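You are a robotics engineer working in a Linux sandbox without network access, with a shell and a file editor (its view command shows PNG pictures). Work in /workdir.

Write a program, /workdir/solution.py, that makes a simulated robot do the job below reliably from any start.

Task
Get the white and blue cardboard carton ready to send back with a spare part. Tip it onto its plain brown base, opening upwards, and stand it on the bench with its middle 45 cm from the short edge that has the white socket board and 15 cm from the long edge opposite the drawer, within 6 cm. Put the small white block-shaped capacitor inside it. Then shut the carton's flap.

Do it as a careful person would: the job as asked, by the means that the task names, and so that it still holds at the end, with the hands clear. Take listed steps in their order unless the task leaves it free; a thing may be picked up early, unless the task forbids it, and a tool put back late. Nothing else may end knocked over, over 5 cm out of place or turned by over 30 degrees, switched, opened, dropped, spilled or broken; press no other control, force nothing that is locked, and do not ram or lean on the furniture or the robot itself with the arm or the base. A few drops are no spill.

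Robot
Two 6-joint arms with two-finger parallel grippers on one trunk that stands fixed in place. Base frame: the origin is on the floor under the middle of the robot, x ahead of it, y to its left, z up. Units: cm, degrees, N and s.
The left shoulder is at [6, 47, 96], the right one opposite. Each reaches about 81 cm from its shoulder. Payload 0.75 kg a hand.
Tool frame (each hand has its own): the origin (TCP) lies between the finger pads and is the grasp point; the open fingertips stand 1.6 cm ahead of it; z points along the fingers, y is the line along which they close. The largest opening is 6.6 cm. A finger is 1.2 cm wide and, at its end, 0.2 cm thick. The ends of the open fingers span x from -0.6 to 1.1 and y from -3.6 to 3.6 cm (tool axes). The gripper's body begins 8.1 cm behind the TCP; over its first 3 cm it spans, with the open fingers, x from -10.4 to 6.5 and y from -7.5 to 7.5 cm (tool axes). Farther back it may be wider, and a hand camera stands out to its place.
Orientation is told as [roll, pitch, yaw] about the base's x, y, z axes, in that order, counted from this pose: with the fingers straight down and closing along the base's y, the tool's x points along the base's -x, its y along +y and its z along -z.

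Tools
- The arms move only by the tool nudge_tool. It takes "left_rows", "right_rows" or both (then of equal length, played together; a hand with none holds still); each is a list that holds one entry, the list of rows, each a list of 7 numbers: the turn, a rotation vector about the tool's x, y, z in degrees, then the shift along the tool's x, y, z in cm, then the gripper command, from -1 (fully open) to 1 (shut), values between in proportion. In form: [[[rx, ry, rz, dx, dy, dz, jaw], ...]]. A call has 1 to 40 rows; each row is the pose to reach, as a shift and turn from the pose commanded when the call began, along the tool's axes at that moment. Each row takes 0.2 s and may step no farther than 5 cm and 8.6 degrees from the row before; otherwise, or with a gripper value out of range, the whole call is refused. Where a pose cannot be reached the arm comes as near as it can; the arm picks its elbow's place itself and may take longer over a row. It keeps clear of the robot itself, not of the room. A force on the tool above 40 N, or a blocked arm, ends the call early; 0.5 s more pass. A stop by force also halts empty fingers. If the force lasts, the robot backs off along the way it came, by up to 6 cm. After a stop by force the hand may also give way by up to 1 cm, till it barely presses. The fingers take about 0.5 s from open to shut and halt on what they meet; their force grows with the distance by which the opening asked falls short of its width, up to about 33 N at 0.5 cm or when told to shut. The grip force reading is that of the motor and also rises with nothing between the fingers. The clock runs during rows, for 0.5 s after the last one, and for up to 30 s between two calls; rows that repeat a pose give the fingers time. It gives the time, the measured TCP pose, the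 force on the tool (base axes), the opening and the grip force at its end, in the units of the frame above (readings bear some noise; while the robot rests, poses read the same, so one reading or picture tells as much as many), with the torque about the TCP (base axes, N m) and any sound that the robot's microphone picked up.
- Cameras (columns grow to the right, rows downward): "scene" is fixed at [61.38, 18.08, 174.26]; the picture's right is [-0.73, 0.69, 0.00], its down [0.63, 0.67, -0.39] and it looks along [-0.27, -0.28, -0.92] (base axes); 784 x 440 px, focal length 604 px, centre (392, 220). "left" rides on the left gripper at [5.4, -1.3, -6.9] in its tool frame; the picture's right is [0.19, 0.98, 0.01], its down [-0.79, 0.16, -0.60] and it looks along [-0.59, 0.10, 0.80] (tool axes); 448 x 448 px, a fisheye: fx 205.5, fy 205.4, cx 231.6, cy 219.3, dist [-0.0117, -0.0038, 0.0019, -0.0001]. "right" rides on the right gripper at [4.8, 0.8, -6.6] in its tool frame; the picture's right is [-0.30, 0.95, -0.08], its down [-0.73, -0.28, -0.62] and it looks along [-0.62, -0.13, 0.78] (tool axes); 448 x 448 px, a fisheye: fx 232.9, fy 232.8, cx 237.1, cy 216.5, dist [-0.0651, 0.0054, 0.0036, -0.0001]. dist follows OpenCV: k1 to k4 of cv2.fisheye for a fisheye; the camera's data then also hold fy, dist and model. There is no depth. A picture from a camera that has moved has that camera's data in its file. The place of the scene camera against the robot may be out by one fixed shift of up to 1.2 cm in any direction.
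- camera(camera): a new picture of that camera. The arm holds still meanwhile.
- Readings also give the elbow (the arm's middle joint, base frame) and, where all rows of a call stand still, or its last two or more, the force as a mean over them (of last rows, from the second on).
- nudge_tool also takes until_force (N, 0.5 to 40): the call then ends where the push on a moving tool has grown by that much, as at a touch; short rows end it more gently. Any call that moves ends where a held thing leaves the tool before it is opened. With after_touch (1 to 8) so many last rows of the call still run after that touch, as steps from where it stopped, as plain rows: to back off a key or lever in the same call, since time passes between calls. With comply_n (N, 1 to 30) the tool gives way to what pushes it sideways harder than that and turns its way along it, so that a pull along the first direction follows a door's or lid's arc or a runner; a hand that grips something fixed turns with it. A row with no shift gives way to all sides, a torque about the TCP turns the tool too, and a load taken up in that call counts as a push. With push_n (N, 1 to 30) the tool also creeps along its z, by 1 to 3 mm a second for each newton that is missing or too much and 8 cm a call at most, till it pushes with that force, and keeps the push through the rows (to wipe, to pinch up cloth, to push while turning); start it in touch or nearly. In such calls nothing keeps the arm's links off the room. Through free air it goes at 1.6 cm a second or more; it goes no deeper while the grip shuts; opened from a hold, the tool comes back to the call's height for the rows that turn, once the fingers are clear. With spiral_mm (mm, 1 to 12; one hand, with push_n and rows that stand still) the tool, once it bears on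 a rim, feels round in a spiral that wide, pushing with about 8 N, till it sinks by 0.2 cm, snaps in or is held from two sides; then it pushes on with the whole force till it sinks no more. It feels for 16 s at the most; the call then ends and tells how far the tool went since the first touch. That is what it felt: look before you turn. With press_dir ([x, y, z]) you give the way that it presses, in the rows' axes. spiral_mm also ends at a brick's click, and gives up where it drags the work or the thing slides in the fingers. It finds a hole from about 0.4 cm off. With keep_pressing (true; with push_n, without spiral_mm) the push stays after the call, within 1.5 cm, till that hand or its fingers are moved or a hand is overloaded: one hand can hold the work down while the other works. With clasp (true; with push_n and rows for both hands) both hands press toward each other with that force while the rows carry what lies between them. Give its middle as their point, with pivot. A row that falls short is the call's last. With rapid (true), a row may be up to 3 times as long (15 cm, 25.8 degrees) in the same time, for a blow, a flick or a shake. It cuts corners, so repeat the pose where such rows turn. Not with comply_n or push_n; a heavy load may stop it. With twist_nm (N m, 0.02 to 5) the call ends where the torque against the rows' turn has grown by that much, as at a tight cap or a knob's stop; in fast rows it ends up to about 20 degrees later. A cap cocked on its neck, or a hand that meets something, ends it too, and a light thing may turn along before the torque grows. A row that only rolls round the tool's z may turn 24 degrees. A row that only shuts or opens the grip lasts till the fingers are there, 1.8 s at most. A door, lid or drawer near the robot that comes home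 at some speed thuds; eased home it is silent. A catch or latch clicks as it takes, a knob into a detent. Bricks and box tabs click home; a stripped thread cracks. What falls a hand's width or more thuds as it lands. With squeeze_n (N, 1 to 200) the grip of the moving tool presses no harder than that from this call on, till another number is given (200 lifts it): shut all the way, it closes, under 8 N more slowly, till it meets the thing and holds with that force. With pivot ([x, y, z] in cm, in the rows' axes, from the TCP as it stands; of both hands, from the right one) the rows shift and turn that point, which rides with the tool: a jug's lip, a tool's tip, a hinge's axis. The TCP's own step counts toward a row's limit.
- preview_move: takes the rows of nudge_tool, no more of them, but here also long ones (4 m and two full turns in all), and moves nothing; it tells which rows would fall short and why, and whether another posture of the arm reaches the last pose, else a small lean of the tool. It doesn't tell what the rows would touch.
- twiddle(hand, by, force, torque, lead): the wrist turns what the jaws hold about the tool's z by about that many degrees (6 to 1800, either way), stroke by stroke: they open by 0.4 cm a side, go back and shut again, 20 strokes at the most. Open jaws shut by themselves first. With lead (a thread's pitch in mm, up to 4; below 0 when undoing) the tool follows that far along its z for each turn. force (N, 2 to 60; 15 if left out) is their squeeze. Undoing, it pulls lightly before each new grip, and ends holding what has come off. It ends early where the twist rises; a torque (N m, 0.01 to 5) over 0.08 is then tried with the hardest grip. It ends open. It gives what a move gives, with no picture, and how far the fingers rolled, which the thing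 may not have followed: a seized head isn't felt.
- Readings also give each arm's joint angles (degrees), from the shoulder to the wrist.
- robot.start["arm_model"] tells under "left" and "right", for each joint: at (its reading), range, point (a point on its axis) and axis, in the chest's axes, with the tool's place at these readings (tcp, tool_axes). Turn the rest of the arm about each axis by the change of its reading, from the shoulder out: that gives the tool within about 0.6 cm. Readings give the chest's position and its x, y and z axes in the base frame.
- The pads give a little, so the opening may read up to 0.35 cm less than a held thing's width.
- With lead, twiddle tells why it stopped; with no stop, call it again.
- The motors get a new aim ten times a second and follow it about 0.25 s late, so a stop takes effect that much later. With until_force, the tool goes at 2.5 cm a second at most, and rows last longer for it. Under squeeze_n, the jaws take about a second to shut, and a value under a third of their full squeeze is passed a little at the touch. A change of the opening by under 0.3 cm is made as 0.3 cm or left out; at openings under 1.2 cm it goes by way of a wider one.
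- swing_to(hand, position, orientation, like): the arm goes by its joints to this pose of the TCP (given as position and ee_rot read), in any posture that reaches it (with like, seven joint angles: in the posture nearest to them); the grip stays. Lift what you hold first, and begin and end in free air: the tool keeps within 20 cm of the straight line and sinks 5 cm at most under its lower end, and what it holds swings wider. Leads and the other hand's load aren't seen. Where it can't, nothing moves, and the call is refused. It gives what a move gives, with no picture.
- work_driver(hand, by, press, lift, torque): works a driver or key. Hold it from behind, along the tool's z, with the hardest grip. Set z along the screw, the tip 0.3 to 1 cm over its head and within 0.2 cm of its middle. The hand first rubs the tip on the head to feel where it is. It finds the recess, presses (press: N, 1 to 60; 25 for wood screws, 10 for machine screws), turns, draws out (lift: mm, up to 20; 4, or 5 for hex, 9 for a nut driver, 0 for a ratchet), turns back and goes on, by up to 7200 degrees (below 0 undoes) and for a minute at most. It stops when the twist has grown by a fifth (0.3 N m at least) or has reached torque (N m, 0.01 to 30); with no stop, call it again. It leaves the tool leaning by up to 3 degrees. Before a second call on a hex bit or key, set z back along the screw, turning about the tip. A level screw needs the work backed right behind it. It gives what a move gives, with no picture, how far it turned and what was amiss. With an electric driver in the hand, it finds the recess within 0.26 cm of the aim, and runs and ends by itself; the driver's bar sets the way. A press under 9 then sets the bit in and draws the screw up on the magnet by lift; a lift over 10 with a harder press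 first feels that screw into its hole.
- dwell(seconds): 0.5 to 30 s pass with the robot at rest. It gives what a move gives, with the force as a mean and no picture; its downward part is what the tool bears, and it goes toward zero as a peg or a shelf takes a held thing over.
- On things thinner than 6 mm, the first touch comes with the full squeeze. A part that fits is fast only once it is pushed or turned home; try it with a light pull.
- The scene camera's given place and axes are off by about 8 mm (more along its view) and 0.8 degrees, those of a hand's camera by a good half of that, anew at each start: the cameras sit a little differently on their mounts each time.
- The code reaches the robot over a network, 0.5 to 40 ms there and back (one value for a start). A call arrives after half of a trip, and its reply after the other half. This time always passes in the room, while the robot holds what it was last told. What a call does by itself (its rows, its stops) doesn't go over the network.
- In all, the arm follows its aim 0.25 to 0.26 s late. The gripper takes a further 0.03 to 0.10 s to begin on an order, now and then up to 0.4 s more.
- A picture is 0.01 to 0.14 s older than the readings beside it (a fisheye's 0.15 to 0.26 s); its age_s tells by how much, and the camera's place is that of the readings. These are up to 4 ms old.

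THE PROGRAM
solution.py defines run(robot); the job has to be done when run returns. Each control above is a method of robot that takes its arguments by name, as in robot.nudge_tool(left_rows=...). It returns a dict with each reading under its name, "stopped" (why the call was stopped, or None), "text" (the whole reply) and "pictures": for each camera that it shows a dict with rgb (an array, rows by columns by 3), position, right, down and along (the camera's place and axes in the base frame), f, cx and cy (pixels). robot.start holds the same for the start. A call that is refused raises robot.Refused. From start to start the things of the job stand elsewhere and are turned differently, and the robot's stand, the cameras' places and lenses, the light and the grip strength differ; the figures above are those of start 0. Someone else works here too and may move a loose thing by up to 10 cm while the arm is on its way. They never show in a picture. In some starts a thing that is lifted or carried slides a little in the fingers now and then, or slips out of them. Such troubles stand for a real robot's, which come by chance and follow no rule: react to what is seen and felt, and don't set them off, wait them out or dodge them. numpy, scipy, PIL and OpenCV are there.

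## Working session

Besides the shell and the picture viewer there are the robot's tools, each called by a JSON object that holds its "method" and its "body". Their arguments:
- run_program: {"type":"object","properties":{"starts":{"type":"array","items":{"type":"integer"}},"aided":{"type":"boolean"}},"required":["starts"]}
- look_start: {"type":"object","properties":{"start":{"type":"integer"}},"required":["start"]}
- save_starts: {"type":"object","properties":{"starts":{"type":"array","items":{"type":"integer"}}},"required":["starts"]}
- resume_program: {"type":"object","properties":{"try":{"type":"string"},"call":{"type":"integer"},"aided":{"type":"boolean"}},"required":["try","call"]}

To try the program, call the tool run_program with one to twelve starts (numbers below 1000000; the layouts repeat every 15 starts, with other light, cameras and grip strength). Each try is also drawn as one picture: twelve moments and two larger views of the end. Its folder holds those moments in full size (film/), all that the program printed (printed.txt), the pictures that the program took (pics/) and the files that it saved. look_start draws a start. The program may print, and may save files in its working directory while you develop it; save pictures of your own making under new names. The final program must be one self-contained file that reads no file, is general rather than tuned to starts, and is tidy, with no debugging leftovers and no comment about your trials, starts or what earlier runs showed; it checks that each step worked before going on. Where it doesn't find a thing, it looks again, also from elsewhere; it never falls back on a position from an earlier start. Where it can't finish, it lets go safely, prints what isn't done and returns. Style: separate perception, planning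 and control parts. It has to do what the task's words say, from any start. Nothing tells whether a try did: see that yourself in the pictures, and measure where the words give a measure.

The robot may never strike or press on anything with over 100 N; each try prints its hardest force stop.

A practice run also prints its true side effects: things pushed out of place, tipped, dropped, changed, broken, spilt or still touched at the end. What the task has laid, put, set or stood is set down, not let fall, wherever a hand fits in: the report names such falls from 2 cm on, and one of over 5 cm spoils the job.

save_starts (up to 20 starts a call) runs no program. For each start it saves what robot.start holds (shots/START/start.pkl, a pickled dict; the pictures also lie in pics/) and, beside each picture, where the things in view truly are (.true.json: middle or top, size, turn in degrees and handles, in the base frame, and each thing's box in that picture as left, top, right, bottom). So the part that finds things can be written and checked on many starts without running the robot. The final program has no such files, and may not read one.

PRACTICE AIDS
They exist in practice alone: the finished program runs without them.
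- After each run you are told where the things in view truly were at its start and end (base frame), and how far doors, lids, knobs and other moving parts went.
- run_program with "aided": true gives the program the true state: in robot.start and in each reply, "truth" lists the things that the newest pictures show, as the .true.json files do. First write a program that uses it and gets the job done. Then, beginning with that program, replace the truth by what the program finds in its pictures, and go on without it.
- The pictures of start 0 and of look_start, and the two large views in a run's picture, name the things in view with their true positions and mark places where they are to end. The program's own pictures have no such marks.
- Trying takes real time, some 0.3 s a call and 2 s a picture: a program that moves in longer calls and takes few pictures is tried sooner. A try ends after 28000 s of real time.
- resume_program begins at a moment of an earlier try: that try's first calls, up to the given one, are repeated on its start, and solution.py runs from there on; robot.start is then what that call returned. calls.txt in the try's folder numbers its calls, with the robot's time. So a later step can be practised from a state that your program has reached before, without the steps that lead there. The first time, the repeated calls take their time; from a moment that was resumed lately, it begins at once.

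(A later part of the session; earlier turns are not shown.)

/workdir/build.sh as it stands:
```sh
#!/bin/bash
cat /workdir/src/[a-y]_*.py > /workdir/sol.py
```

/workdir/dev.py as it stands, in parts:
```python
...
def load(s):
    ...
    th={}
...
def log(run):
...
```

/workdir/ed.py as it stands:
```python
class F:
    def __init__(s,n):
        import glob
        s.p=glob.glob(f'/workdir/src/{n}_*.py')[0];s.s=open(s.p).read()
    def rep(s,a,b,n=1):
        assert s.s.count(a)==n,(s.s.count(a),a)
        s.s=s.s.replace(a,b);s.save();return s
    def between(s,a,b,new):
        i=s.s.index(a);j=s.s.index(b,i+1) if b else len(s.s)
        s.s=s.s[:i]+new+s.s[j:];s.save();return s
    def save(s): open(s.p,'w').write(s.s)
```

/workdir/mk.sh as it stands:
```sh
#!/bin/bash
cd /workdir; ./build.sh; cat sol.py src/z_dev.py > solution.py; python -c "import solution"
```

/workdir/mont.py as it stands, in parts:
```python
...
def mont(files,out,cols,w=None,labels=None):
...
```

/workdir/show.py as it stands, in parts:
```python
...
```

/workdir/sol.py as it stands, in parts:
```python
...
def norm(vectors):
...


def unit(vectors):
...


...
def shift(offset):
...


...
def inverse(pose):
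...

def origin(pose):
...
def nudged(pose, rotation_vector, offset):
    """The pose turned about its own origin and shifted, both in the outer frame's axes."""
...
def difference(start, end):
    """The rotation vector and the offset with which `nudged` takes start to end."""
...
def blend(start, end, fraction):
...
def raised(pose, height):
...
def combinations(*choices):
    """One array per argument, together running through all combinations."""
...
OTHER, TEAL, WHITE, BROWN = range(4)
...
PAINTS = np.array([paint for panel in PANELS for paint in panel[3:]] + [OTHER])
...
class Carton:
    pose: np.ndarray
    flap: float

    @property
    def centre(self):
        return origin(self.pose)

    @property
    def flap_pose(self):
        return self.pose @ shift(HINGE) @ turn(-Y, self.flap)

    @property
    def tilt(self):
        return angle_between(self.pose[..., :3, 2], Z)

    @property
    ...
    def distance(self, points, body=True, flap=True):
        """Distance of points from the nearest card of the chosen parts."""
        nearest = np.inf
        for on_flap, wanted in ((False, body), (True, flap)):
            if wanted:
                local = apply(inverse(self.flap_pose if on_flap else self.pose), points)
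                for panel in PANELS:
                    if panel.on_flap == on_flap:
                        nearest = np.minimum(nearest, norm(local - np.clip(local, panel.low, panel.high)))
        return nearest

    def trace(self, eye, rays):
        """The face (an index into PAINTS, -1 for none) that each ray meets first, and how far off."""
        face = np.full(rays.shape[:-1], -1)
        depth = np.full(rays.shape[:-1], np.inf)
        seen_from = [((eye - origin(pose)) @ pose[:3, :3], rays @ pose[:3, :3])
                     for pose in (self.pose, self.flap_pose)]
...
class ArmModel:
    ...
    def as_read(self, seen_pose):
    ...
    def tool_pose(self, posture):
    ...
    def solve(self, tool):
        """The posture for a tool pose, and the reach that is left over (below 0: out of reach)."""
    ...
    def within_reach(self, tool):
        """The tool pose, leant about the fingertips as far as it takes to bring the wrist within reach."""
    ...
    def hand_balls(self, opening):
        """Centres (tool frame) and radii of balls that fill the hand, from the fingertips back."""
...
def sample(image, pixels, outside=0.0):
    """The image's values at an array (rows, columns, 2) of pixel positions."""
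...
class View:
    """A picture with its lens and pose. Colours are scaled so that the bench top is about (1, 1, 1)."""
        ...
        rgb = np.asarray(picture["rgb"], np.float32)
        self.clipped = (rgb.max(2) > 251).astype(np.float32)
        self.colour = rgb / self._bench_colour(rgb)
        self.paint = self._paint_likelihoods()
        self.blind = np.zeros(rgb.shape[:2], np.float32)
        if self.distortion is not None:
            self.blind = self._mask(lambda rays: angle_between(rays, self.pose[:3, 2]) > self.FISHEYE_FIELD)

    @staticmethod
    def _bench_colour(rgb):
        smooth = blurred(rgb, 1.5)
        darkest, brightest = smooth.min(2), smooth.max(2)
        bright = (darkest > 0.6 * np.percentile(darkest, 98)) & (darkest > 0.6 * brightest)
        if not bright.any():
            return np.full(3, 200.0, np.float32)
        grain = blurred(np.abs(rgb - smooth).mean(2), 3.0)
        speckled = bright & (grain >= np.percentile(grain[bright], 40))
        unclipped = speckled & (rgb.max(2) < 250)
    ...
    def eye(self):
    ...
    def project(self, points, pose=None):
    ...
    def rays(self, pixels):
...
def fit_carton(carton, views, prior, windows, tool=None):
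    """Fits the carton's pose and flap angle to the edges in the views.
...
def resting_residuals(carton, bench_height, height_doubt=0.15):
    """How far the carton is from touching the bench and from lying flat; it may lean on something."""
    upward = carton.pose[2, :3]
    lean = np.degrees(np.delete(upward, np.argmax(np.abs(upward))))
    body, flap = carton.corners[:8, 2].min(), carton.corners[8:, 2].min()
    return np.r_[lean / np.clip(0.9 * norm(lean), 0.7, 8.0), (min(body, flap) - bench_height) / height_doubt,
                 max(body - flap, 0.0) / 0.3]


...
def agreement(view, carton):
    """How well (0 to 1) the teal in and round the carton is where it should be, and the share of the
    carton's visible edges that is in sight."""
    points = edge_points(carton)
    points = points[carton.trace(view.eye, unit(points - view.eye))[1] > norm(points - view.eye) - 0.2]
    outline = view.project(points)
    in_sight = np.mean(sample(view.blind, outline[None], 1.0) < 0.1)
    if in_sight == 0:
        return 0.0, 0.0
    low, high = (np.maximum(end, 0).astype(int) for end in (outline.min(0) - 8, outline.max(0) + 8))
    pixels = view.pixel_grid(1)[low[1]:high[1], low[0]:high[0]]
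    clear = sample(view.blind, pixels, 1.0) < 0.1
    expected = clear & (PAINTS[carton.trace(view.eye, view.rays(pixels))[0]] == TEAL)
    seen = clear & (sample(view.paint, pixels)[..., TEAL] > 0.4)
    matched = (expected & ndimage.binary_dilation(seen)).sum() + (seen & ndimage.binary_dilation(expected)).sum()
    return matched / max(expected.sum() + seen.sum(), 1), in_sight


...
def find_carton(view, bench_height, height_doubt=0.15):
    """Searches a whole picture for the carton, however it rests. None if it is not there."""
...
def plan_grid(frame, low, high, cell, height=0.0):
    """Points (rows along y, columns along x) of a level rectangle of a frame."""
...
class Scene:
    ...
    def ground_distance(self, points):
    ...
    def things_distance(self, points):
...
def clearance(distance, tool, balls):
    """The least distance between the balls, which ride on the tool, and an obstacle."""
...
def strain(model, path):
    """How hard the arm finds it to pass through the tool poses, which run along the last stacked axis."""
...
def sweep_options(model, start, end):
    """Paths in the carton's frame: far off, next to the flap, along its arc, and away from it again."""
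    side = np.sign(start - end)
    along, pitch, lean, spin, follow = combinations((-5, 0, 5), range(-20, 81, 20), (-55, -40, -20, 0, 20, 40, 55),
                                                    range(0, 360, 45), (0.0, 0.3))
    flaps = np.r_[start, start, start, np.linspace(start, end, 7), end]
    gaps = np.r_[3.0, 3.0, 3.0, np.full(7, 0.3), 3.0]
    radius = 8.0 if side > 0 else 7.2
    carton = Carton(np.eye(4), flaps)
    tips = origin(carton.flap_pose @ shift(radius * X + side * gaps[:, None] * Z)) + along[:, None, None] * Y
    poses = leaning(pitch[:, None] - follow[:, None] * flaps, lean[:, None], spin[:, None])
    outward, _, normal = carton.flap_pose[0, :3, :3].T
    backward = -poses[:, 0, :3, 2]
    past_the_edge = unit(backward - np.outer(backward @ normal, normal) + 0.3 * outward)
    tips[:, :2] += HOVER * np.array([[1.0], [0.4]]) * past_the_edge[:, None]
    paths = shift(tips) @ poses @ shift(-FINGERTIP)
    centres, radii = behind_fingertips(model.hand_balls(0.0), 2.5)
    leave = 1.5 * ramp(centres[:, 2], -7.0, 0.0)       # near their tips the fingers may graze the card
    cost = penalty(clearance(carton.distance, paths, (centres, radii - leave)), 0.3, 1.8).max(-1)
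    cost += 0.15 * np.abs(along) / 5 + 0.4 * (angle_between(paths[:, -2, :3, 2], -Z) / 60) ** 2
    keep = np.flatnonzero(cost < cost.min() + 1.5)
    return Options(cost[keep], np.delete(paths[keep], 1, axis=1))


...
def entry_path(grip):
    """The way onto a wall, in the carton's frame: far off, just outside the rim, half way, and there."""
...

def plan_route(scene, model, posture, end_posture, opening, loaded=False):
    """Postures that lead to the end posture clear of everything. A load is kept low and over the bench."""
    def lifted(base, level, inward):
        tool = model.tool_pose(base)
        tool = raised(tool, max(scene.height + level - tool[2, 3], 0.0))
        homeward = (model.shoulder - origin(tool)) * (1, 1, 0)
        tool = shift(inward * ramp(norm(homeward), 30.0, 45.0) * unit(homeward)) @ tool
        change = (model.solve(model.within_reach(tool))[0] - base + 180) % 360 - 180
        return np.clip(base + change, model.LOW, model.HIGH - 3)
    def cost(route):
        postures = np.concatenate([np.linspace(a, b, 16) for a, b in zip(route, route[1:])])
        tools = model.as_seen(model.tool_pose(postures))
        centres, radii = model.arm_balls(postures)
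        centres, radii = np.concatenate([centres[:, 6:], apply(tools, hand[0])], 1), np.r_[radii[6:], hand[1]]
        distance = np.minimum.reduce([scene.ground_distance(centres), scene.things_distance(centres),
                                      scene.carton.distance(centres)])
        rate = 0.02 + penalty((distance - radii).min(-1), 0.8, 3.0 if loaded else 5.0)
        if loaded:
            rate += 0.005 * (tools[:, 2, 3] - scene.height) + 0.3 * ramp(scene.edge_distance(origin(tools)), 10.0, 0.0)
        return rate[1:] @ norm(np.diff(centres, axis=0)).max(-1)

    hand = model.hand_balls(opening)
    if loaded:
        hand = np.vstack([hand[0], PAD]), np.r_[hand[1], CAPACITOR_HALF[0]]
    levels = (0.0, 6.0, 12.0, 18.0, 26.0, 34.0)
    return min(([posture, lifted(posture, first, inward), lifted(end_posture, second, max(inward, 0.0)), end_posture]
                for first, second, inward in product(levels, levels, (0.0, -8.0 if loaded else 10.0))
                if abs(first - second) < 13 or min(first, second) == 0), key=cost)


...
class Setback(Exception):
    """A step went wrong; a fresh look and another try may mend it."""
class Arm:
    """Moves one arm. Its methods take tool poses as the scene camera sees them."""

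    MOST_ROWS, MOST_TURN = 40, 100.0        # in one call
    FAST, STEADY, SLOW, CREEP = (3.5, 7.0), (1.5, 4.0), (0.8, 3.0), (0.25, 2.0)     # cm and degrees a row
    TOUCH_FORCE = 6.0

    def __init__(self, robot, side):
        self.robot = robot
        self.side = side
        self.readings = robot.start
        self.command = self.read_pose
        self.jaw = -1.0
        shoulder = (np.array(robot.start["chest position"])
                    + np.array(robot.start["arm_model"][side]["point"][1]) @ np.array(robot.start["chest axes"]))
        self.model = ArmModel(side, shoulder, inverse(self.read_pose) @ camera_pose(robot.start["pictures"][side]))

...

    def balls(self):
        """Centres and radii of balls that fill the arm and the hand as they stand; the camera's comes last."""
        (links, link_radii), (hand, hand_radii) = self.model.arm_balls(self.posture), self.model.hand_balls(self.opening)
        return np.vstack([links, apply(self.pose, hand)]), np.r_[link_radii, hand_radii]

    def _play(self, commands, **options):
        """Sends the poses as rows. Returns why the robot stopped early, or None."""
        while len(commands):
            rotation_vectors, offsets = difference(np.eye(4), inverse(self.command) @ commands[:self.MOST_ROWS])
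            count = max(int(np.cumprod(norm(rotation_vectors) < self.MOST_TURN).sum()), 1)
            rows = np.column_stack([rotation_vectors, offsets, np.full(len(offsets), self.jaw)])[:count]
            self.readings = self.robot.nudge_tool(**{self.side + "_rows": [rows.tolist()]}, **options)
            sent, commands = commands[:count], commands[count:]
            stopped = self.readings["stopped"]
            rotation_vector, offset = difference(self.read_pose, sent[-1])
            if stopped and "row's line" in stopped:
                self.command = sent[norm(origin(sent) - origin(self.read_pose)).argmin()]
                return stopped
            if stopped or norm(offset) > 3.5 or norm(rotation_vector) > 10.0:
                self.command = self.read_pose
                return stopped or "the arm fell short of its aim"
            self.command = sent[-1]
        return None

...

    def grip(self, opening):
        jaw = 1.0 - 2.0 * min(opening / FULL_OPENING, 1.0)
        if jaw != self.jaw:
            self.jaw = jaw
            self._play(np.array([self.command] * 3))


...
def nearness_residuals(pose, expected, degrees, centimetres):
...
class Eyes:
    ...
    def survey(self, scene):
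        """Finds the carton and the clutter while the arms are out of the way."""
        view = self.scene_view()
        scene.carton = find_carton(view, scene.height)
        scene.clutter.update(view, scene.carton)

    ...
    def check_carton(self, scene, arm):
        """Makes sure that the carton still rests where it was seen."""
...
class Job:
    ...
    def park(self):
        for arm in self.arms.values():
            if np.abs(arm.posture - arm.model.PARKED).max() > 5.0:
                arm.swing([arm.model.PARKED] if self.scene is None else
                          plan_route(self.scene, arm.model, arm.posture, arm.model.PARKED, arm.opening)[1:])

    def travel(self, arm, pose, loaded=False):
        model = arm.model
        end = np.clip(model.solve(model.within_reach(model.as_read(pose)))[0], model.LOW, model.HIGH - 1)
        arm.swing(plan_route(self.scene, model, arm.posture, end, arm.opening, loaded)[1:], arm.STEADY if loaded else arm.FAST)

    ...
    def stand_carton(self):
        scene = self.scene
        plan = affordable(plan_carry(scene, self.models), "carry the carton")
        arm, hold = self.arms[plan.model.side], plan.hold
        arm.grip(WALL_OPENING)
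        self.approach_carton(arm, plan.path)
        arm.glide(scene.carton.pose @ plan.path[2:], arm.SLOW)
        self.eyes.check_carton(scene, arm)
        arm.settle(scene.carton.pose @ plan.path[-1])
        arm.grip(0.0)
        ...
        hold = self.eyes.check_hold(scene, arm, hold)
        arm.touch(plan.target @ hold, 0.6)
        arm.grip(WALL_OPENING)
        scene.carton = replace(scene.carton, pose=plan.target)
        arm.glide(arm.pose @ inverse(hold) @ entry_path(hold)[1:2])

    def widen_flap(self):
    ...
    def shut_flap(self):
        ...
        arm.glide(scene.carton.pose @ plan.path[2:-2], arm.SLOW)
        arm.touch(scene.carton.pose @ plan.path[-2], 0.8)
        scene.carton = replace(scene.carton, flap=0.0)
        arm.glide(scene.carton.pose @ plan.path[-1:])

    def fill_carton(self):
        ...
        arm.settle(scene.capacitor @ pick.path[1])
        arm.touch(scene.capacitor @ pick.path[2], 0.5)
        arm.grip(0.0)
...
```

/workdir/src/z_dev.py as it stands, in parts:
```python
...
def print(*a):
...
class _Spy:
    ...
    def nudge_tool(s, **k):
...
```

{"method": "resume_program", "body": {"try": "013_start1", "call": 82, "aided": true}}

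```text
start 1: the program ran to its end; ended at 144 s after 20 calls; force stops 0; side effects: torch box flap is still touched; picture: runs/014_start1/film.png
truly, at the start (base frame, cm): torch carton middle [50.8, 63.1, 81.3], turned 123.0 degrees; bench back strip top [77.4, 35.8, 76.2], turned 140.0 degrees; fan capacitor middle [38.9, 54.2, 77.1], turned -2.0 degrees; torch carton top [49.0, 65.8, 81.2], turned 123.0 degrees; carton flap middle [55.6, 55.5, 76.6], turned to 87.8 degrees (shut 0.0, open 150.0)
truly, at the end (base frame, cm): torch carton middle [61.8, 51.8, 79.8], turned 65.0 degrees; bench back strip top [77.4, 35.8, 76.2], turned 140.0 degrees; fan capacitor middle [59.9, 50.9, 77.4], turned 67.0 degrees; torch carton top [61.7, 51.7, 76.5], turned 65.0 degrees; carton flap middle [62.0, 52.2, 83.2], turned to -0.0 degrees (shut 0.0, open 150.0); spirit pad tin middle [69.5, 60.7, 77.2], turned 131.0 degrees; insulating tape middle [62.1, 68.1, 77.2], turned 153.0 degrees; tape roll middle [82.7, 65.5, 78.5], turned 144.0 degrees; plastic cup middle [39.7, 74.8, 80.7], turned 176.0 degrees; fan rotor middle [63.5, 88.1, 77.9], turned -149.0 degrees; red screwdriver middle [85.5, 87.1, 77.1], turned 42.0 degrees; torch barrel middle [94.7, 74.2, 77.6], turned -159.0 degrees; yellow screwdriver middle [99.7, 55.4, 76.9], turned 131.0 degrees; green battery middle [100.7, 39.9, 77.7], turned 174.0 degrees
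truly, parts that move: carton flap turns from 0 (shut) to 150 (open) degrees: 87.8 at the start, -0 to 119.3 on the way, -0 at the end
grip 135.2 [62.08 55.05 85.64]  F [-24.1, -1.1, -0.5] w 0.0 20.9 None []
  pic 0 scene flap 8.7 cap [59.7, 50.8, 77.3]
mv 136.2 [62.11 55.08 85.51] err [0.03 0.03 0.17] [0.04 0.09 0.03] F [-8.0, -1.5, 2.7] w 0.0 20.8 None []
  pic 1 scene flap 7.7 cap [59.7, 50.8, 77.3]
mv 137.2 [62.2  55.07 85.45] err [ 0.09 -0.01  0.24] [-0.11 -0.27 -0.08] F [-2.9, -0.9, 5.1] w 0.0 20.3 None []
  pic 2 scene flap 7.4 cap [59.7, 50.8, 77.3]
mv 138.2 [62.26 55.05 85.07] err [ 0.06 -0.02 -0.08] [0. 0. 0.] F [-3.3, -1.1, 3.3] w 0.0 20.7 None []
  pic 3 scene flap 4.7 cap [59.7, 50.8, 77.3]
mv 139.2 [62.32 55.03 84.81] err [ 0.06 -0.02  0.04] [0. 0. 0.] F [-2.4, -1.4, 4.3] w 0.0 21.2 None []
  pic 4 scene flap 3.0 cap [59.7, 50.8, 77.3]
mv 140.2 [62.33 55.03 84.54] err [0.01 0.   0.03] [-0.04 -0.09 -0.03] F [6.2, -0.5, 4.5] w 0.0 20.8 None []
  pic 5 scene flap 1.2 cap [59.7, 50.8, 77.3]
mv 141.2 [62.35 55.13 84.36] err [0.02 0.1  0.12] [-0.04 -0.09  0.17] F [2.0, 2.0, 6.4] w 0.0 20.7 None ['heard: thud']
  pic 6 scene flap -0.0 cap [59.8, 50.8, 77.3]
mv 142.2 [62.4  55.2  84.32] err [0.05 0.07 0.26] [ 0.34 -0.24 -0.13] F [9.3, -1.1, 10.1] w 0.0 21.1 None []
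  pic 7 scene flap -0.0 cap [59.8, 50.8, 77.4]
mv 143.1 [62.49 55.24 84.32] err [0.09 0.04 0.3 ] [ 0.11 -0.25 -0.06] F [9.0, -0.6, 13.1] w 0.0 21.0 None []
  pic 8 scene flap -0.0 cap [59.8, 50.9, 77.4]
mv 144.1 [62.52 55.29 84.29] err [0.03 0.05 0.27] [ 0.24 -0.2  -0.03] F [13.6, -0.7, 15.0] w 0.0 20.4 None []
  pic 9 scene flap -0.0 cap [59.9, 50.9, 77.4]
```

```bash
cd /workdir && cat > t11.py <<'E'
import pickle,sys,numpy as np,glob
np.set_printoptions(precision=2,suppress=True,linewidth=200)
for f in sorted(sum((glob.glob(f'runs/{a}*/q.pkl') for a in sys.argv[1:]),[])):
    Q=pickle.load(open(f,'rb'));D=np.arange(0,2.01,.05)[:,None];state={};res=[]
    for n,d,c,q,st in Q:
        s,last,pe=state.get(d,(np.zeros((len(D),6)),c[0],None))
        for r in c: s=np.clip(s+r-last,-D,D);last=r
        e=c[-1]-q-s
        if pe is not None and not st and len(c)<14: res.append(np.minimum(np.abs(e-pe),1.))
        state[d]=s,last,None if st else e
    if len(res)>10: R=np.mean(res,0);print(f,D[R.argmin(0),0],R.min(0),R[0])
E
python t11.py 013
```

```text
runs/013_start1/q.pkl [0.15 1.3  0.2  0.1  0.2  0.1 ] [0.13 0.35 0.33 0.2  0.26 0.21] [0.16 0.49 0.35 0.21 0.3  0.22]
```

```bash
cd /workdir && python - <<'E'
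from ed import F
F('f').rep('''    FAST, STEADY, SLOW, CREEP = (3.5, 7.0), (1.5, 4.0), (0.8, 3.0), (0.25, 2.0)     # cm and degrees a row
    TOUCH_FORCE = 6.0
''','''    FAST, STEADY, SLOW = (3.3, 6.5), (1.5, 4.0), (0.8, 3.0)     # cm and degrees a row
    SHOULDER_DRAG = 1.0                     # degrees by which friction holds the shoulder back as it rises or sinks
    TOUCH_STEP = 0.3
''').rep('''        self.jaw = -1.0
        shoulder''','''        self.jaw = -1.0
        self.drag = 0.0
        shoulder''').between('''    def _play(self''','''    @staticmethod
    def _paced''','''    def _play(self, commands):
        while len(commands):
            rotation_vectors, offsets = difference(np.eye(4), inverse(self.command) @ commands[:self.MOST_ROWS])
            count = max(int(np.cumprod(norm(rotation_vectors) < self.MOST_TURN).sum()), 1)
            rows = np.column_stack([rotation_vectors, offsets, np.full(len(offsets), self.jaw)])[:count]
            self.readings = self.robot.nudge_tool(**{self.side + "_rows": [rows.tolist()]})
            self.command, commands = commands[count - 1], commands[count:]
            rotation_vector, offset = difference(self.read_pose, self.command)
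            if self.readings["stopped"] or norm(offset) > 4.5 or norm(rotation_vector) > 12.0:
                self.command, self.drag = self.read_pose, 0.0
                raise Setback(self.readings["stopped"] or "the arm fell short of its aim")

    def _move(self, postures):
        """Plays postures that begin with the present command, with a lead that makes up for the shoulder's drag."""
        drags = [self.drag]
        for step in np.diff(postures[:, 1]):
            drags.append(np.clip(drags[-1] + np.clip(8 * step, -0.8, 0.8), -self.SHOULDER_DRAG, self.SHOULDER_DRAG))
        postures[:, 1] += np.array(drags) - self.drag
        self.drag = drags[-1]
        self._play(self.model.tool_pose(np.vstack([postures[1:], postures[-1]])))

''').between('''    @staticmethod
    def _paced''','''    def grip(self''','''    def _paced(self, postures_at, pace):
        """Postures along a way from fraction 0 to 1, with the tool's steps no longer than the pace allows."""
        count = 3
        while count < 600:
            postures = postures_at(np.linspace(0.0, 1.0, count + 1)[:, None])
            poses = self.model.tool_pose(postures)
            rotation_vectors, offsets = difference(poses[:-1], poses[1:])
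            excess = max(norm(offsets).max() / pace[0], norm(rotation_vectors).max() / pace[1])
            if excess <= 1.0:
                return postures[1:]
            count = max(count + 1, int(count * excess))
        raise Setback("the arm cannot follow that way smoothly")

    def swing(self, route, pace=FAST):
        """Goes through postures by turning the joints evenly."""
        route = [self.model.solve(self.command)[0], *(route + self.drag * np.eye(6)[1])]
        self._move(np.vstack([route[0]] + [self._paced(lambda fraction: a + (b - a) * fraction, pace)
                                           for a, b in zip(route, route[1:]) if np.abs(b - a).max() > 0.01]))

    def glide(self, poses, pace=STEADY):
        """Goes through poses on straight lines. The commands lead by as much as the soft joints now trail."""
        def postures(aims):
            return self.model.solve(np.array([self.model.within_reach(aim) for aim in aims]))[0]

        lead = difference(self.read_pose, self.command)
        aims = [self.command] + [nudged(self.model.as_read(pose), *lead) for pose in poses]
        self._move(np.vstack([postures(aims[:1])] + [self._paced(lambda fraction: postures(blend(a, b, fraction)), pace)
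                                                     for a, b in zip(aims, aims[1:])]))

    def settle(self, pose):
        """Works off what friction has left between the tool and the pose."""
        for _ in range(2):
            if norm(origin(pose) - origin(self.pose)) > 0.35:
                self.glide([pose], self.SLOW)

    def touch(self, pose, beyond, force=4.0):
        """Steps down to the pose, and at most `beyond` farther, till something bears that much more than friction."""
        self.glide([raised(pose, min(1.0, self.pose[2, 3] - pose[2, 3] - self.TOUCH_STEP))], self.SLOW)
        friction = max(self.upward_force, 4.0)
        for _ in range(12):
            height = self.pose[2, 3] - pose[2, 3]
            if height < -beyond:
                return False
            self.glide([raised(self.pose, -self.TOUCH_STEP)], self.SLOW)
            if self.upward_force > friction + force:
                break
        return True

''').rep('''    def balls(self):''','''    @property
    def upward_force(self):
        return self.readings[self.side + "_force"][2]

    def balls(self):''')
F('e').rep('radius = 8.0 if side > 0 else 7.2\n    ','').rep('shift(radius * X + side','shift(7.4 * X + side').rep('''def plan_route(scene''','''def plan_escape(scene, model, tool, opening):
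    """The tool pose at the end of a short straight way that takes the hand clear; None if it is clear."""
    hand = model.hand_balls(opening)
    if clearance(scene.distance, tool, hand) > 3.5:
        return None
    directions = np.column_stack(combinations(*[range(-2, 3)] * 3))
    directions = unit(directions[np.abs(directions).max(1) == 2]) @ scene.carton.pose[:3, :3].T
    paths = shift(np.arange(0.7, 12.0, 0.7)[:, None] * directions[:, None]) @ tool
    margin = clearance(scene.distance, paths, hand)
    cost = (np.cumsum(0.03 + penalty(margin, 0.3, 1.5) + 0.1 * strain(model, paths[:, :, None]), 1)
            + 5 * penalty(margin, 2.0, 3.5) - 0.3 * directions[:, 2:])
    return paths[np.unravel_index(cost.argmin(), cost.shape)]


def plan_route(scene''').rep('''        distance = np.minimum.reduce([scene.ground_distance(centres), scene.things_distance(centres),
                                      scene.carton.distance(centres)])
        rate = 0.02 + penalty((distance - radii)''','''        rate = 0.02 + penalty((scene.distance(centres) - radii)''').rep('''        return nearest


def penalty''','''        return nearest

    def distance(self, points):
        return np.minimum.reduce([self.ground_distance(points), self.things_distance(points), self.carton.distance(points)])


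def penalty''').rep('''    return min(([posture, lifted(posture, first, inward), lifted(end_posture, second, max(inward, 0.0)), end_posture]
                for first, second, inward in product(levels, levels, (0.0, -8.0 if loaded else 10.0))
                if abs(first - second) < 13 or min(first, second) == 0), key=cost)''','''    return min((np.array([posture, lifted(posture, first, inward), lifted(end_posture, second, max(inward, 0.0)), end_posture])
                for first, second, inward in product(levels, levels, (0.0, -8.0 if loaded else 10.0))
                if abs(first - second) < 13 or min(first, second) == 0), key=cost)[1:]''')
F('b').rep('''    return np.r_[lean / np.clip(0.9 * norm(lean), 0.7, 8.0), (min''','''    give = np.clip(0.9 * norm(lean), 0.7, 8.0) if carton.flap > 30 else 0.3     # a shut carton hardly shows a lean
    return np.r_[lean / give, (min''').rep('''    expected = clear & (PAINTS[carton.trace(view.eye, view.rays(pixels))[0]] == TEAL)
    seen = clear & (sample(view.paint, pixels)[..., TEAL] > 0.4)
    matched = (expected & ndimage.binary_dilation(seen)).sum() + (seen & ndimage.binary_dilation(expected)).sum()
    return matched / max(expected.sum() + seen.sum(), 1), in_sight''','''    paints = np.where(clear, PAINTS[carton.trace(view.eye, view.rays(pixels))[0]], OTHER)
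    expected, white = paints == TEAL, paints == WHITE
    seen = clear & (sample(view.paint, pixels)[..., TEAL] > 0.4)
    if (seen & white).sum() < 0.2 * white.sum():        # no more than lettering
        seen &= ~white
    wrong = (expected & ~ndimage.binary_dilation(seen)).sum() + (seen & ~ndimage.binary_dilation(expected)).sum()
    return 1 - wrong / max(expected.sum() + seen.sum() + 0.1 * white.sum(), 1), in_sight''')
F('g').rep('''        scene.carton = find_carton(view, scene.height)
''','''        expected = scene.carton
        carton, _ = fit_carton(expected, [view], lambda carton, _: np.r_[
            nearness_residuals(carton.pose, expected.pose, 3.0, 1.5), (carton.flap - expected.flap) / 8,
            resting_residuals(carton, scene.height)], (6, 5, 4, 3, 2, 2))
        scene.carton = carton if agreement(view, carton)[0] > 0.93 else find_carton(view, scene.height)
''').rep('''                arm.swing([arm.model.PARKED] if self.scene is None else
                          plan_route(self.scene, arm.model, arm.posture, arm.model.PARKED, arm.opening)[1:])''','''                route = arm.model.PARKED[None]
                if self.scene is not None:
                    self.back_off(arm)
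                    route = plan_route(self.scene, arm.model, arm.posture, arm.model.PARKED, arm.opening)
                arm.swing(route)

    def back_off(self, arm):
        pose = plan_escape(self.scene, arm.model, arm.pose, arm.opening)
        if pose is not None:
            arm.glide([pose], arm.SLOW)''').rep("arm.opening, loaded)[1:]","arm.opening, loaded)").rep('''        scene.carton = replace(scene.carton, pose=plan.target)
        arm.glide(arm.pose @ inverse(hold) @ entry_path(hold)[1:2])
''','''        scene.carton = replace(scene.carton, pose=arm.pose @ inverse(hold))
''').rep('''        arm.touch(scene.carton.pose @ plan.path[-2], 0.8)
        scene.carton = replace(scene.carton, flap=0.0)
        arm.glide(scene.carton.pose @ plan.path[-1:])
''','''        arm.touch(scene.carton.pose @ plan.path[-2], 1.2, force=6.0)
        scene.carton = replace(scene.carton, flap=0.0)
        arm.glide(scene.carton.pose @ plan.path[-1:])
        self.eyes.check_carton(scene, arm)
''').rep("hold, 0.6)\n","hold, 1.0)\n").rep("pick.path[2], 0.5","pick.path[2], 1.2")
E
./mk.sh
```

```text
(no output)
```

{"method": "run_program", "body": {"starts": [9,13,14,10], "aided": true}}

```text
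start 9: the program crashed; ended at 29 s after 18 calls; force stops 0; side effects: torch box is still touched; picture: runs/015_start9/film.png
truly, at the start (base frame, cm): torch carton middle [55.0, -2.3, 80.3], turned 136.0 degrees; bench back strip top [82.5, -31.4, 75.3], turned 136.0 degrees; fan capacitor middle [42.0, -5.6, 76.2], turned -169.0 degrees; torch carton top [52.6, 0.0, 80.3], turned 136.0 degrees; carton flap middle [61.3, -8.4, 76.8], turned to 74.8 degrees (shut 0.0, open 150.0); plastic cup middle [46.8, 10.2, 79.8], turned 118.0 degrees
truly, at the end (base frame, cm): torch carton middle [54.5, -2.8, 84.4], turned 49.0 degrees; fan capacitor middle [42.0, -5.6, 76.2], turned -169.0 degrees; carton flap middle [60.3, -9.5, 80.8], turned to 77.4 degrees (shut 0.0, open 150.0); insulating tape middle [69.5, 1.7, 76.2], turned 121.0 degrees; plastic cup middle [46.8, 10.2, 79.8], turned 118.0 degrees; spirit pad tin middle [74.7, -7.9, 76.2], turned 90.0 degrees; tape roll middle [83.6, 0.2, 77.6], turned 112.0 degrees; fan rotor middle [72.9, 19.9, 77.0], turned 179.0 degrees; iron mains switch middle [61.6, 33.5, 78.7], turned to -12.0 degrees (shut -12.0, open 12.0); red screwdriver middle [94.5, 19.1, 76.1], turned 38.0 degrees; iron plug middle [66.4, 38.5, 79.4], turned 136.0 degrees; glass fuse middle [96.4, -20.0, 75.5], turned -166.0 degrees
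truly, parts that move: carton flap turns from 0 (shut) to 150 (open) degrees: 74.8 at the start, 74.8 to 77.4 on the way, 77.4 at the end; iron mains switch turns from -12 (shut) to 12 (open) degrees: -12 at the start, -12 to -12 on the way, -12 at the end
real 37
Traceback (most recent call last):
  File "solution.py", line 1584, in run
    try: _run(_Spy(robot))
         ~~~~^^^^^^^^^^^^^
  File "solution.py", line 1517, in run
    Job(robot).do()
    ~~~~~~~~~~~~~^^
  File "solution.py", line 1399, in do
    step()
    ~~~~^^
  File "solution.py", line 1453, in stand_carton
    arm.glide(carry_path(scene, scene.carton, plan.target) @ hold)
              ~~~~~~~~~~~~~~~~~~~~~~~~~~~~~~~~~~~~~~~~~~~~~^~~~~~
ValueError: matmul: Input operand 1 does not have enough dimensions (has 0, gufunc core with signature (n?,k),(k,m?)->(n?,m?) requires 1)

start 13: the program ran to its end; ended at 172 s after 99 calls; force stops 0; side effects: none; picture: runs/015_start13/film.png
truly, at the start (base frame, cm): torch carton middle [44.2, -2.3, 81.6], turned 87.0 degrees; bench back strip top [45.7, -43.1, 76.5], turned 96.0 degrees; fan capacitor middle [32.0, -10.1, 77.4], turned -100.0 degrees; torch carton top [44.4, 1.0, 81.5], turned 87.0 degrees; carton flap middle [43.8, -11.0, 78.1], turned to 74.6 degrees (shut 0.0, open 150.0); plastic cup middle [45.1, 11.1, 81.0], turned 61.0 degrees
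truly, at the end (base frame, cm): torch carton middle [43.7, -24.0, 80.0], turned 51.0 degrees; bench back strip top [45.7, -43.1, 76.5], turned 96.0 degrees; fan capacitor middle [42.7, -25.7, 77.6], turned 50.0 degrees; torch carton top [43.7, -24.0, 76.7], turned 51.0 degrees; carton flap middle [43.9, -23.6, 83.4], turned to -0.0 degrees (shut 0.0, open 150.0)
truly, parts that move: carton flap turns from 0 (shut) to 150 (open) degrees: 74.6 at the start, -0 to 122.8 on the way, -0 at the end; iron mains switch turns from -12 (shut) to 12 (open) degrees: -12 at the start, -12 to -12 on the way, -12 at the end
real 178

start 14: the program ran to its end; ended at 266 s after 158 calls; force stops 0; side effects: none; picture: runs/015_start14/film.png
truly, at the start (base frame, cm): torch carton middle [52.8, -7.1, 80.6], turned 122.0 degrees; bench back strip top [76.8, -39.6, 75.6], turned 130.0 degrees; fan capacitor middle [35.8, -6.4, 76.5], turned -74.0 degrees; torch carton top [51.0, -4.3, 80.6], turned 122.0 degrees; carton flap middle [57.5, -14.7, 75.8], turned to 89.6 degrees (shut 0.0, open 150.0); plastic cup middle [47.9, 7.0, 80.1], turned 88.0 degrees
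truly, at the end (base frame, cm): torch carton middle [62.7, -21.1, 79.0], turned 116.0 degrees; bench back strip top [76.8, -39.6, 75.6], turned 130.0 degrees; fan capacitor middle [62.6, -23.3, 76.7], turned 116.0 degrees; carton flap middle [62.5, -20.7, 82.5], turned to -0.0 degrees (shut 0.0, open 150.0)
truly, parts that move: carton flap turns from 0 (shut) to 150 (open) degrees: 89.6 at the start, -0 to 138.6 on the way, -0 at the end; iron mains switch turns from -12 (shut) to 12 (open) degrees: -12 at the start, -12 to -12 on the way, -12 at the end
Setback: the carton is no longer where it was
real 280

start 10: the program ran to its end; ended at 154 s after 103 calls; force stops 0; side effects: none; picture: runs/015_start10/film.png
truly, at the start (base frame, cm): torch carton middle [35.7, 71.1, 79.6], turned 140.0 degrees; bench back strip top [71.2, 38.0, 76.2], turned 140.0 degrees; fan capacitor middle [37.8, 53.9, 77.1], turned -70.0 degrees; torch carton top [35.7, 71.1, 76.3], turned 140.0 degrees; carton flap middle [38.2, 69.0, 88.3], turned to 72.5 degrees (shut 0.0, open 150.0)
truly, at the end (base frame, cm): torch carton middle [54.8, 52.3, 79.6], turned 81.0 degrees; bench back strip top [71.2, 38.0, 76.2], turned 140.0 degrees; carton flap middle [54.8, 52.8, 83.1], turned to -0.0 degrees (shut 0.0, open 150.0)
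truly, parts that move: carton flap turns from 0 (shut) to 150 (open) degrees: 72.5 at the start, -0 to 124.3 on the way, -0 at the end; iron mains switch turns from -12 (shut) to 12 (open) degrees: -12 at the start, -12 to -12 on the way, -12 at the end
real 170
```

```bash
cd /workdir && tail -5 runs/015_start9/trace.txt | cut -c1-200; grep -v "^  [0-9]" runs/015_start14/trace.txt | sed 's/err.*\] mis/mis/; s/err.*bench/bench/' | cut -c1-170;  python show.py 015_9:8,9,9r
```

```text
  refit 7 [100.  73. 100.  44.] [55.8 -3.2 81.8] tilt 89.5 flap 75.3 | true low 75.3 tilt 90.3 flap 74.8 err [-0.6 -0.5  0.6][ 0.8 -0.9  1.5] mis [-2.  -0.4  1.7] [ 0.2 -0.6  0.5]
  15 stand_carton.grip r 3 t 26.9 [58.2 -3.  86.6] F [-10.  -6.   5.] w 0.08 
  16 stand_carton.glide r 6 t 28.6 [58.1 -3.  89.6] F [ 16.   8. -10.] w 0.02 
  refit 9 [100.  70.  24.  35.] NONE mis [-2.  -0.4  1.7] [ 0.2 -0.6  0.5]
real 37
SURVEY 1 [53.9 -7.  81.2] tilt 89.9 flap 90.7 | true low 75.5 tilt 89.1 flap 89.6 bench 76.1 miss 18.7 cup [12.6 20.6]
PLAN carry the carton right 1.5 z [ 0.  -0.7 -0.7]
  refit 3 [100.  96. 100.  77.] [53.9 -7.  81.1] tilt 90.0 flap 89.6 | true low 75.5 tilt 89.1 flap 89.6 mis [-1.7 -0.6 -1. ] [ 1.2  0.6 -0.5]
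  refit 5 [100.  81.  99.  65.] [53.8 -7.  81.1] tilt 89.9 flap 90.4 | true low 75.5 tilt 89.1 flap 89.6 mis [-1.8 -0.5 -0.9] [ 1.3  0.6 -0.4]
  refit 7 [100.  76. 100.  30.] [53.8 -7.  81.2] tilt 89.9 flap 90.8 | true low 75.5 tilt 89.1 flap 89.6 mis [-2.  -0.3 -0.7] [ 1.3  0.5 -0.3]
  refit 9 [100.  74.  98.  16.] [54.1 -6.8 85.1] tilt 89.7 flap 95.3 | true low 78.8 tilt 89.6 flap 90.4 mis [-2.2 -0.1 -0.5] [1.3 0.6 0.3]
  refit 11 [95. 70. 99. 15.] [ 64.5 -22.9  82.7] tilt 2.5 flap 89.4 | true low 78.4 tilt 1.8 flap 90.7 mis [-1.8 -0.8 -0.2] [1.6 0.2 0.5]
  refit 13 [ 99.  67. 100.  16.] [ 64.2 -22.7  81.3] tilt 0.6 flap 89.1 | true low 77.1 tilt 1.1 flap 90.7 mis [-1.6 -0.7 -0.3] [1.6 0.2 0.5]
SURVEY 14 [ 64.6 -22.4  79.5] tilt 0.2 flap 90.2 | true low 75.5 tilt 0.1 flap 91.0 bench 76.1 miss 1.8 cup [12.6 20.6]
PLAN open the flap wider right 0.4 z [-0.6 -0.3 -0.7]
  refit 16 [ 98.  72. 100.  83.] [ 64.6 -22.4  79.5] tilt 0.1 flap 90.2 | true low 75.5 tilt 0.1 flap 91.0 mis [ 0.6 -1.8  2.6] [1.1 1.2 0.5]
  refit 18 [ 98.  71. 100.  67.] [ 64.6 -22.4  79.5] tilt 0.1 flap 90.5 | true low 75.5 tilt 0.1 flap 91.0 mis [ 0.4 -1.5  3.1] [1.1 1.3 0.4]
SURVEY 19 [ 64.6 -22.4  79.5] tilt 0.1 flap 114.5 | true low 75.5 tilt 0.1 flap 114.0 bench 76.1 miss 1.8 cup [13.  20.6]
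  drop 0.2
PLAN take the capacitor right 0.0 z [ 0.  0. -1.]
  drop 0.2
  refit 23 [98. 61. 99. 47.] [ 64.6 -22.4  79.5] tilt 0.1 flap 114.3 | true low 75.5 tilt 0.1 flap 114.0 mis [ 0.7 -1.3  2.5] [1.1 0.8 0.1]
  refit 25 [ 98.  61. 100.  45.] [ 64.5 -22.4  79.5] tilt 0.1 flap 114.3 | true low 75.5 tilt 0.1 flap 114.0 mis [ 0.9 -1.5  2.6] [1.  0.8 0.1]
  refit 27 [ 98.  59. 100.  48.] [ 64.5 -22.4  79.5] tilt 0.1 flap 114.1 | true low 75.5 tilt 0.1 flap 114.0 mis [ 0.7 -1.5  2.7] [1.  0.8 0.2]
SURVEY 28 [ 64.6 -22.4  79.5] tilt 0.1 flap 114.5 | true low 75.5 tilt 0.1 flap 114.0 bench 76.1 miss 1.8 cup [12.6 20.6]
PLAN shut the flap right 1.1 z [-0.6 -0.3 -0.7]
  refit 30 [ 98.  71. 100.  27.] [ 64.6 -22.4  79.5] tilt 0.0 flap 114.3 | true low 75.5 tilt 0.1 flap 114.0 mis [ 1.5 -1.1  2.3] [1.6 0.3 0.7]
  refit 32 [52. 50. 92. 24.] NONE mis [ 1.5 -1.1  2.3] [1.6 0.3 0.7]
Setback: the carton is no longer where it was
SURVEY 33 [ 61.  -19.   79.5] tilt 0.2 flap 137.7 | true low 75.5 tilt 0.3 flap 136.9 bench 76.1 miss 5.5 cup [12.6 20.6]
PLAN carry the carton right 0.3 z [ 0.  0. -1.]
  refit 35 [ 98.  73. 100.  69.] [ 61.  -19.1  79.5] tilt 0.1 flap 137.0 | true low 75.5 tilt 0.3 flap 136.9 mis [ 0.9 -1.5  1.9] [1.1 0.6 0. ]
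  refit 37 [ 98.  73. 100.  55.] [ 61.  -19.1  79.5] tilt 0.2 flap 137.0 | true low 75.5 tilt 0.3 flap 136.9 mis [ 0.8 -1.7  2. ] [1.1 0.6 0. ]
  refit 39 [ 98.  72. 100.  46.] [ 61.  -19.1  79.5] tilt 0.2 flap 137.3 | true low 75.5 tilt 0.3 flap 136.9 mis [ 0.8 -1.8  1.8] [ 1.   0.7 -0. ]
  refit 41 [ 99.  71. 100.  32.] [ 60.6 -19.5  80.3] tilt 1.4 flap 139.7 | true low 76.8 tilt 1.3 flap 137.6 mis [ 0.9 -2.8  1.8] [ 1.   0.7 -1. ]
  refit 43 [ 99.  70. 100.  34.] [ 64.4 -21.2  82.8] tilt 1.3 flap 139.9 | true low 79.6 tilt 1.2 flap 137.8 mis [ 1.9 -3.3  1.3] [ 1.2  0.9 -1.2]
  refit 45 [ 99.  69. 100.  34.] [ 64.1 -20.7  81.7] tilt 0.6 flap 140.0 | true low 78.5 tilt 1.1 flap 137.9 mis [ 2.2 -3.4  1.3] [ 1.2  0.9 -1.2]
SURVEY 46 [ 64.  -20.9  79.5] tilt 0.2 flap 139.8 | true low 75.5 tilt 0.2 flap 138.6 bench 76.1 miss 2.0 cup [12.6 20.6]
PLAN shut the flap right 0.9 z [ 0.3 -0.6 -0.7]
  refit 48 [ 98. 100.  99. 100.] [ 64.  -20.9  79.5] tilt 0.2 flap 140.0 | true low 75.5 tilt 0.2 flap 138.6 mis [-0.9 -1.5 -1.2] [ 1.5  0.2 -0.8]
  refit 50 [ 98.  96.  99. 100.] [ 64.  -20.9  79.5] tilt 0.1 flap 139.7 | true low 75.5 tilt 0.2 flap 138.6 mis [-1.4 -1.5 -1. ] [ 1.5  0.2 -0.4]
  refit 52 [89. 91. 89. 60.] [ 63.9 -20.9  79.5] tilt 0.0 flap -1.0 | true low 75.5 tilt 0.0 flap -0.0 mis [-1.4 -2.8 -0.5] [ 1.7 -0.2 -0.1]
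SURVEY 53 [ 63.8 -20.9  79.6] tilt 0.0 flap -1.0 | true low 75.5 tilt 0.0 flap -0.0 bench 76.1 miss 2.2 cup [12.6 20.6]
real 280
```

View /workdir/v/a.png

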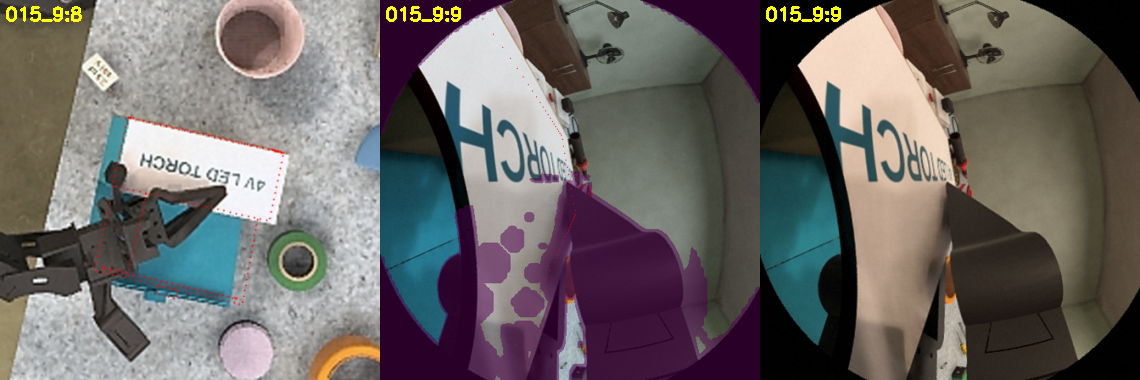

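```bash
cd /workdir && sed -n '/shut the flap/,/SURVEY/p' runs/015_start14/trace.txt | cut -c1-120 | grep -v refit;  python show.py 015_14:29,30,31,32,51,52,53 015_13:30
```

```text
PLAN shut the flap right 1.1 z [-0.6 -0.3 -0.7]
  87 shut_flap.grip r 3 t 155.3 [ 18.9 -47.2 118.8] F [6. 1. 9.] w 0.0 
  88 travel.swing r 24 t 160.8 [ 71.8 -34.   95.8] F [-28.  -7.  -5.] w 0.0 
  91 approach_carton.glide r 7 t 163.1 [ 71.4 -29.2  89.7] F [5. 2. 5.] w 0.0 
Setback: the carton is no longer where it was
  94 back_off.glide r 10 t 166.1 [ 73.6 -30.5  95.4] F [-33. -11.  -5.] w 0.0 
  95 park.swing r 25 t 171.8 [ 19.2 -47.4 118.7] F [6. 2. 9.] w 0.0 
SURVEY 33 [ 61.  -19.   79.5] tilt 0.2 flap 137.7 | true low 75.5 tilt 0.3 flap 136.9 err [0.1 0.2 0.4][1.2 0.2 0.5] ben
PLAN shut the flap right 0.9 z [ 0.3 -0.6 -0.7]
  133 shut_flap.grip r 3 t 227.8 [ 18.9 -47.2 118.8] F [ 3. -0.  3.] w 0.0 
  134 travel.swing r 25 t 233.5 [ 61.4 -44.1  90.9] F [-20.   4.   3.] w 0.0 
  137 approach_carton.glide r 8 t 236.0 [ 63.4 -36.1  86.8] F [-19.   1.   4.] w 0.0 
  140 settle.glide r 4 t 237.8 [ 63.4 -36.1  86.4] F [-14.   2.   5.] w 0.0 
  141 shut_flap.glide r 25 t 243.3 [ 57.1 -22.9  88.3] F [6. 1. 2.] w 0.0 
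  142 touch.glide r 5 t 244.9 [ 56.6 -22.1  86.1] F [ 4. -1.  3.] w 0.0 
  143 touch.glide r 4 t 246.2 [ 56.6 -22.1  85.8] F [4. 1. 5.] w 0.0 
  144 touch.glide r 4 t 247.6 [ 56.5 -22.1  85.5] F [ 4. -0.  5.] w 0.0 
  145 touch.glide r 4 t 248.9 [ 56.5 -22.1  85.2] F [ 4. -0.  5.] w 0.0 
  146 touch.glide r 4 t 250.3 [ 56.5 -22.1  84.9] F [ 2. -1.  5.] w 0.0 
  147 touch.glide r 4 t 251.6 [ 56.6 -22.1  84.5] F [ 2. -1.  5.] w 0.0 
  148 touch.glide r 4 t 253.0 [ 56.6 -22.1  84.3] F [ 2. -1.  6.] w 0.0 
  149 touch.glide r 4 t 254.3 [ 56.6 -22.1  84. ] F [-1. -2.  7.] w 0.0  heard: thud
  150 touch.glide r 4 t 255.7 [ 56.7 -22.   84. ] F [-0. -2.  7.] w 0.0 
  151 touch.glide r 4 t 257.0 [ 56.7 -22.   84. ] F [-1. -3.  8.] w 0.0 
  152 touch.glide r 4 t 258.4 [ 56.8 -22.   84. ] F [ 2. -1. 10.] w 0.0 
  153 shut_flap.glide r 4 t 259.7 [ 56.1 -22.3  86.3] F [ 5.  2. -8.] w 0.0 
  156 back_off.glide r 4 t 261.5 [ 56.  -22.4  88.1] F [-3.  1. -9.] w 0.0 
  157 park.swing r 21 t 266.4 [ 18.9 -47.  118.1] F [ 2.  3. -9.] w 0.0 
SURVEY 53 [ 63.8 -20.9  79.6] tilt 0.0 flap -1.0 | true low 75.5 tilt 0.0 flap -0.0 err [-0.  -0.   0.8][1.1 0.2 0.6] be
```

View /workdir/v/a.png

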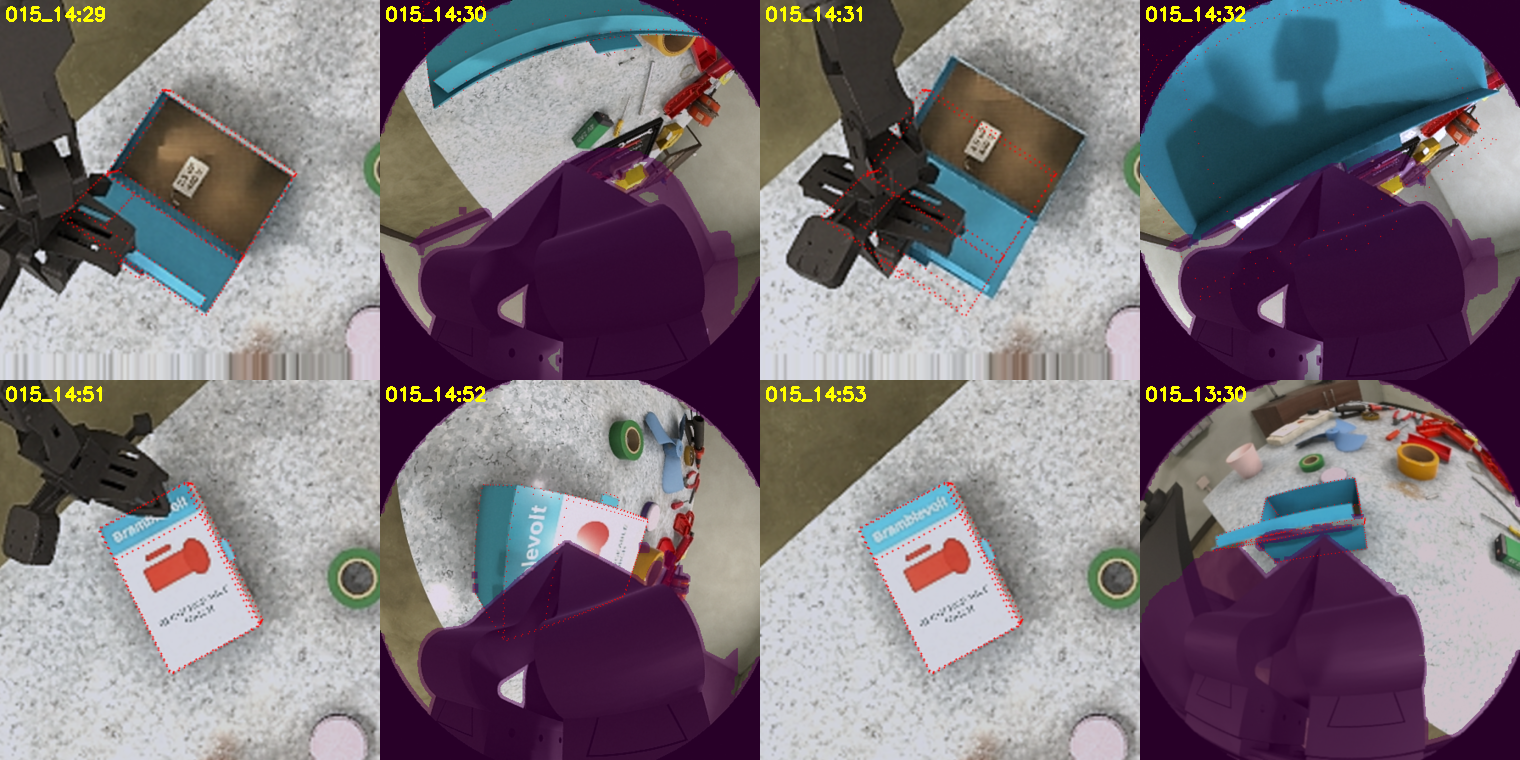

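```bash
cd /workdir && cat > t12.py <<'E'
from dev import *
import sol as S
from mont import mont
ims=[];lab=[]
for run in ('012_0','012_3','013_1','015_13','015_14','015_10'):
    L=log(run);ks=[k for k,e in enumerate(L) if '_cc' in e['who']]
    for k in ks[:2]+[ks[1]+6]:
        ims.append(np.ascontiguousarray(L[k]['pic']['rgb'][40:300,100:360,::-1]));lab.append(f'{run}:{k}')
mont(ims,'v/a.png',6,None,lab)
ims=[];lab=[]
for s in range(100):
    st,th=load(s)
    if 'fan capacitor' not in th: print(s,'hidden');continue
    v=S.View(st['pictures']['scene']);g=S.plan_grid(S.shift(th['fan capacitor']['centre']),(-6,-6),(6,6),.12,.9)
    ims.append(S.sample(np.ascontiguousarray(st['pictures']['scene']['rgb'][...,::-1]),v.project(g))[::-1]);lab.append(s)
mont(ims,'v/b.png',14,None,lab)
E
python t12.py
```

```text
(no output)
```

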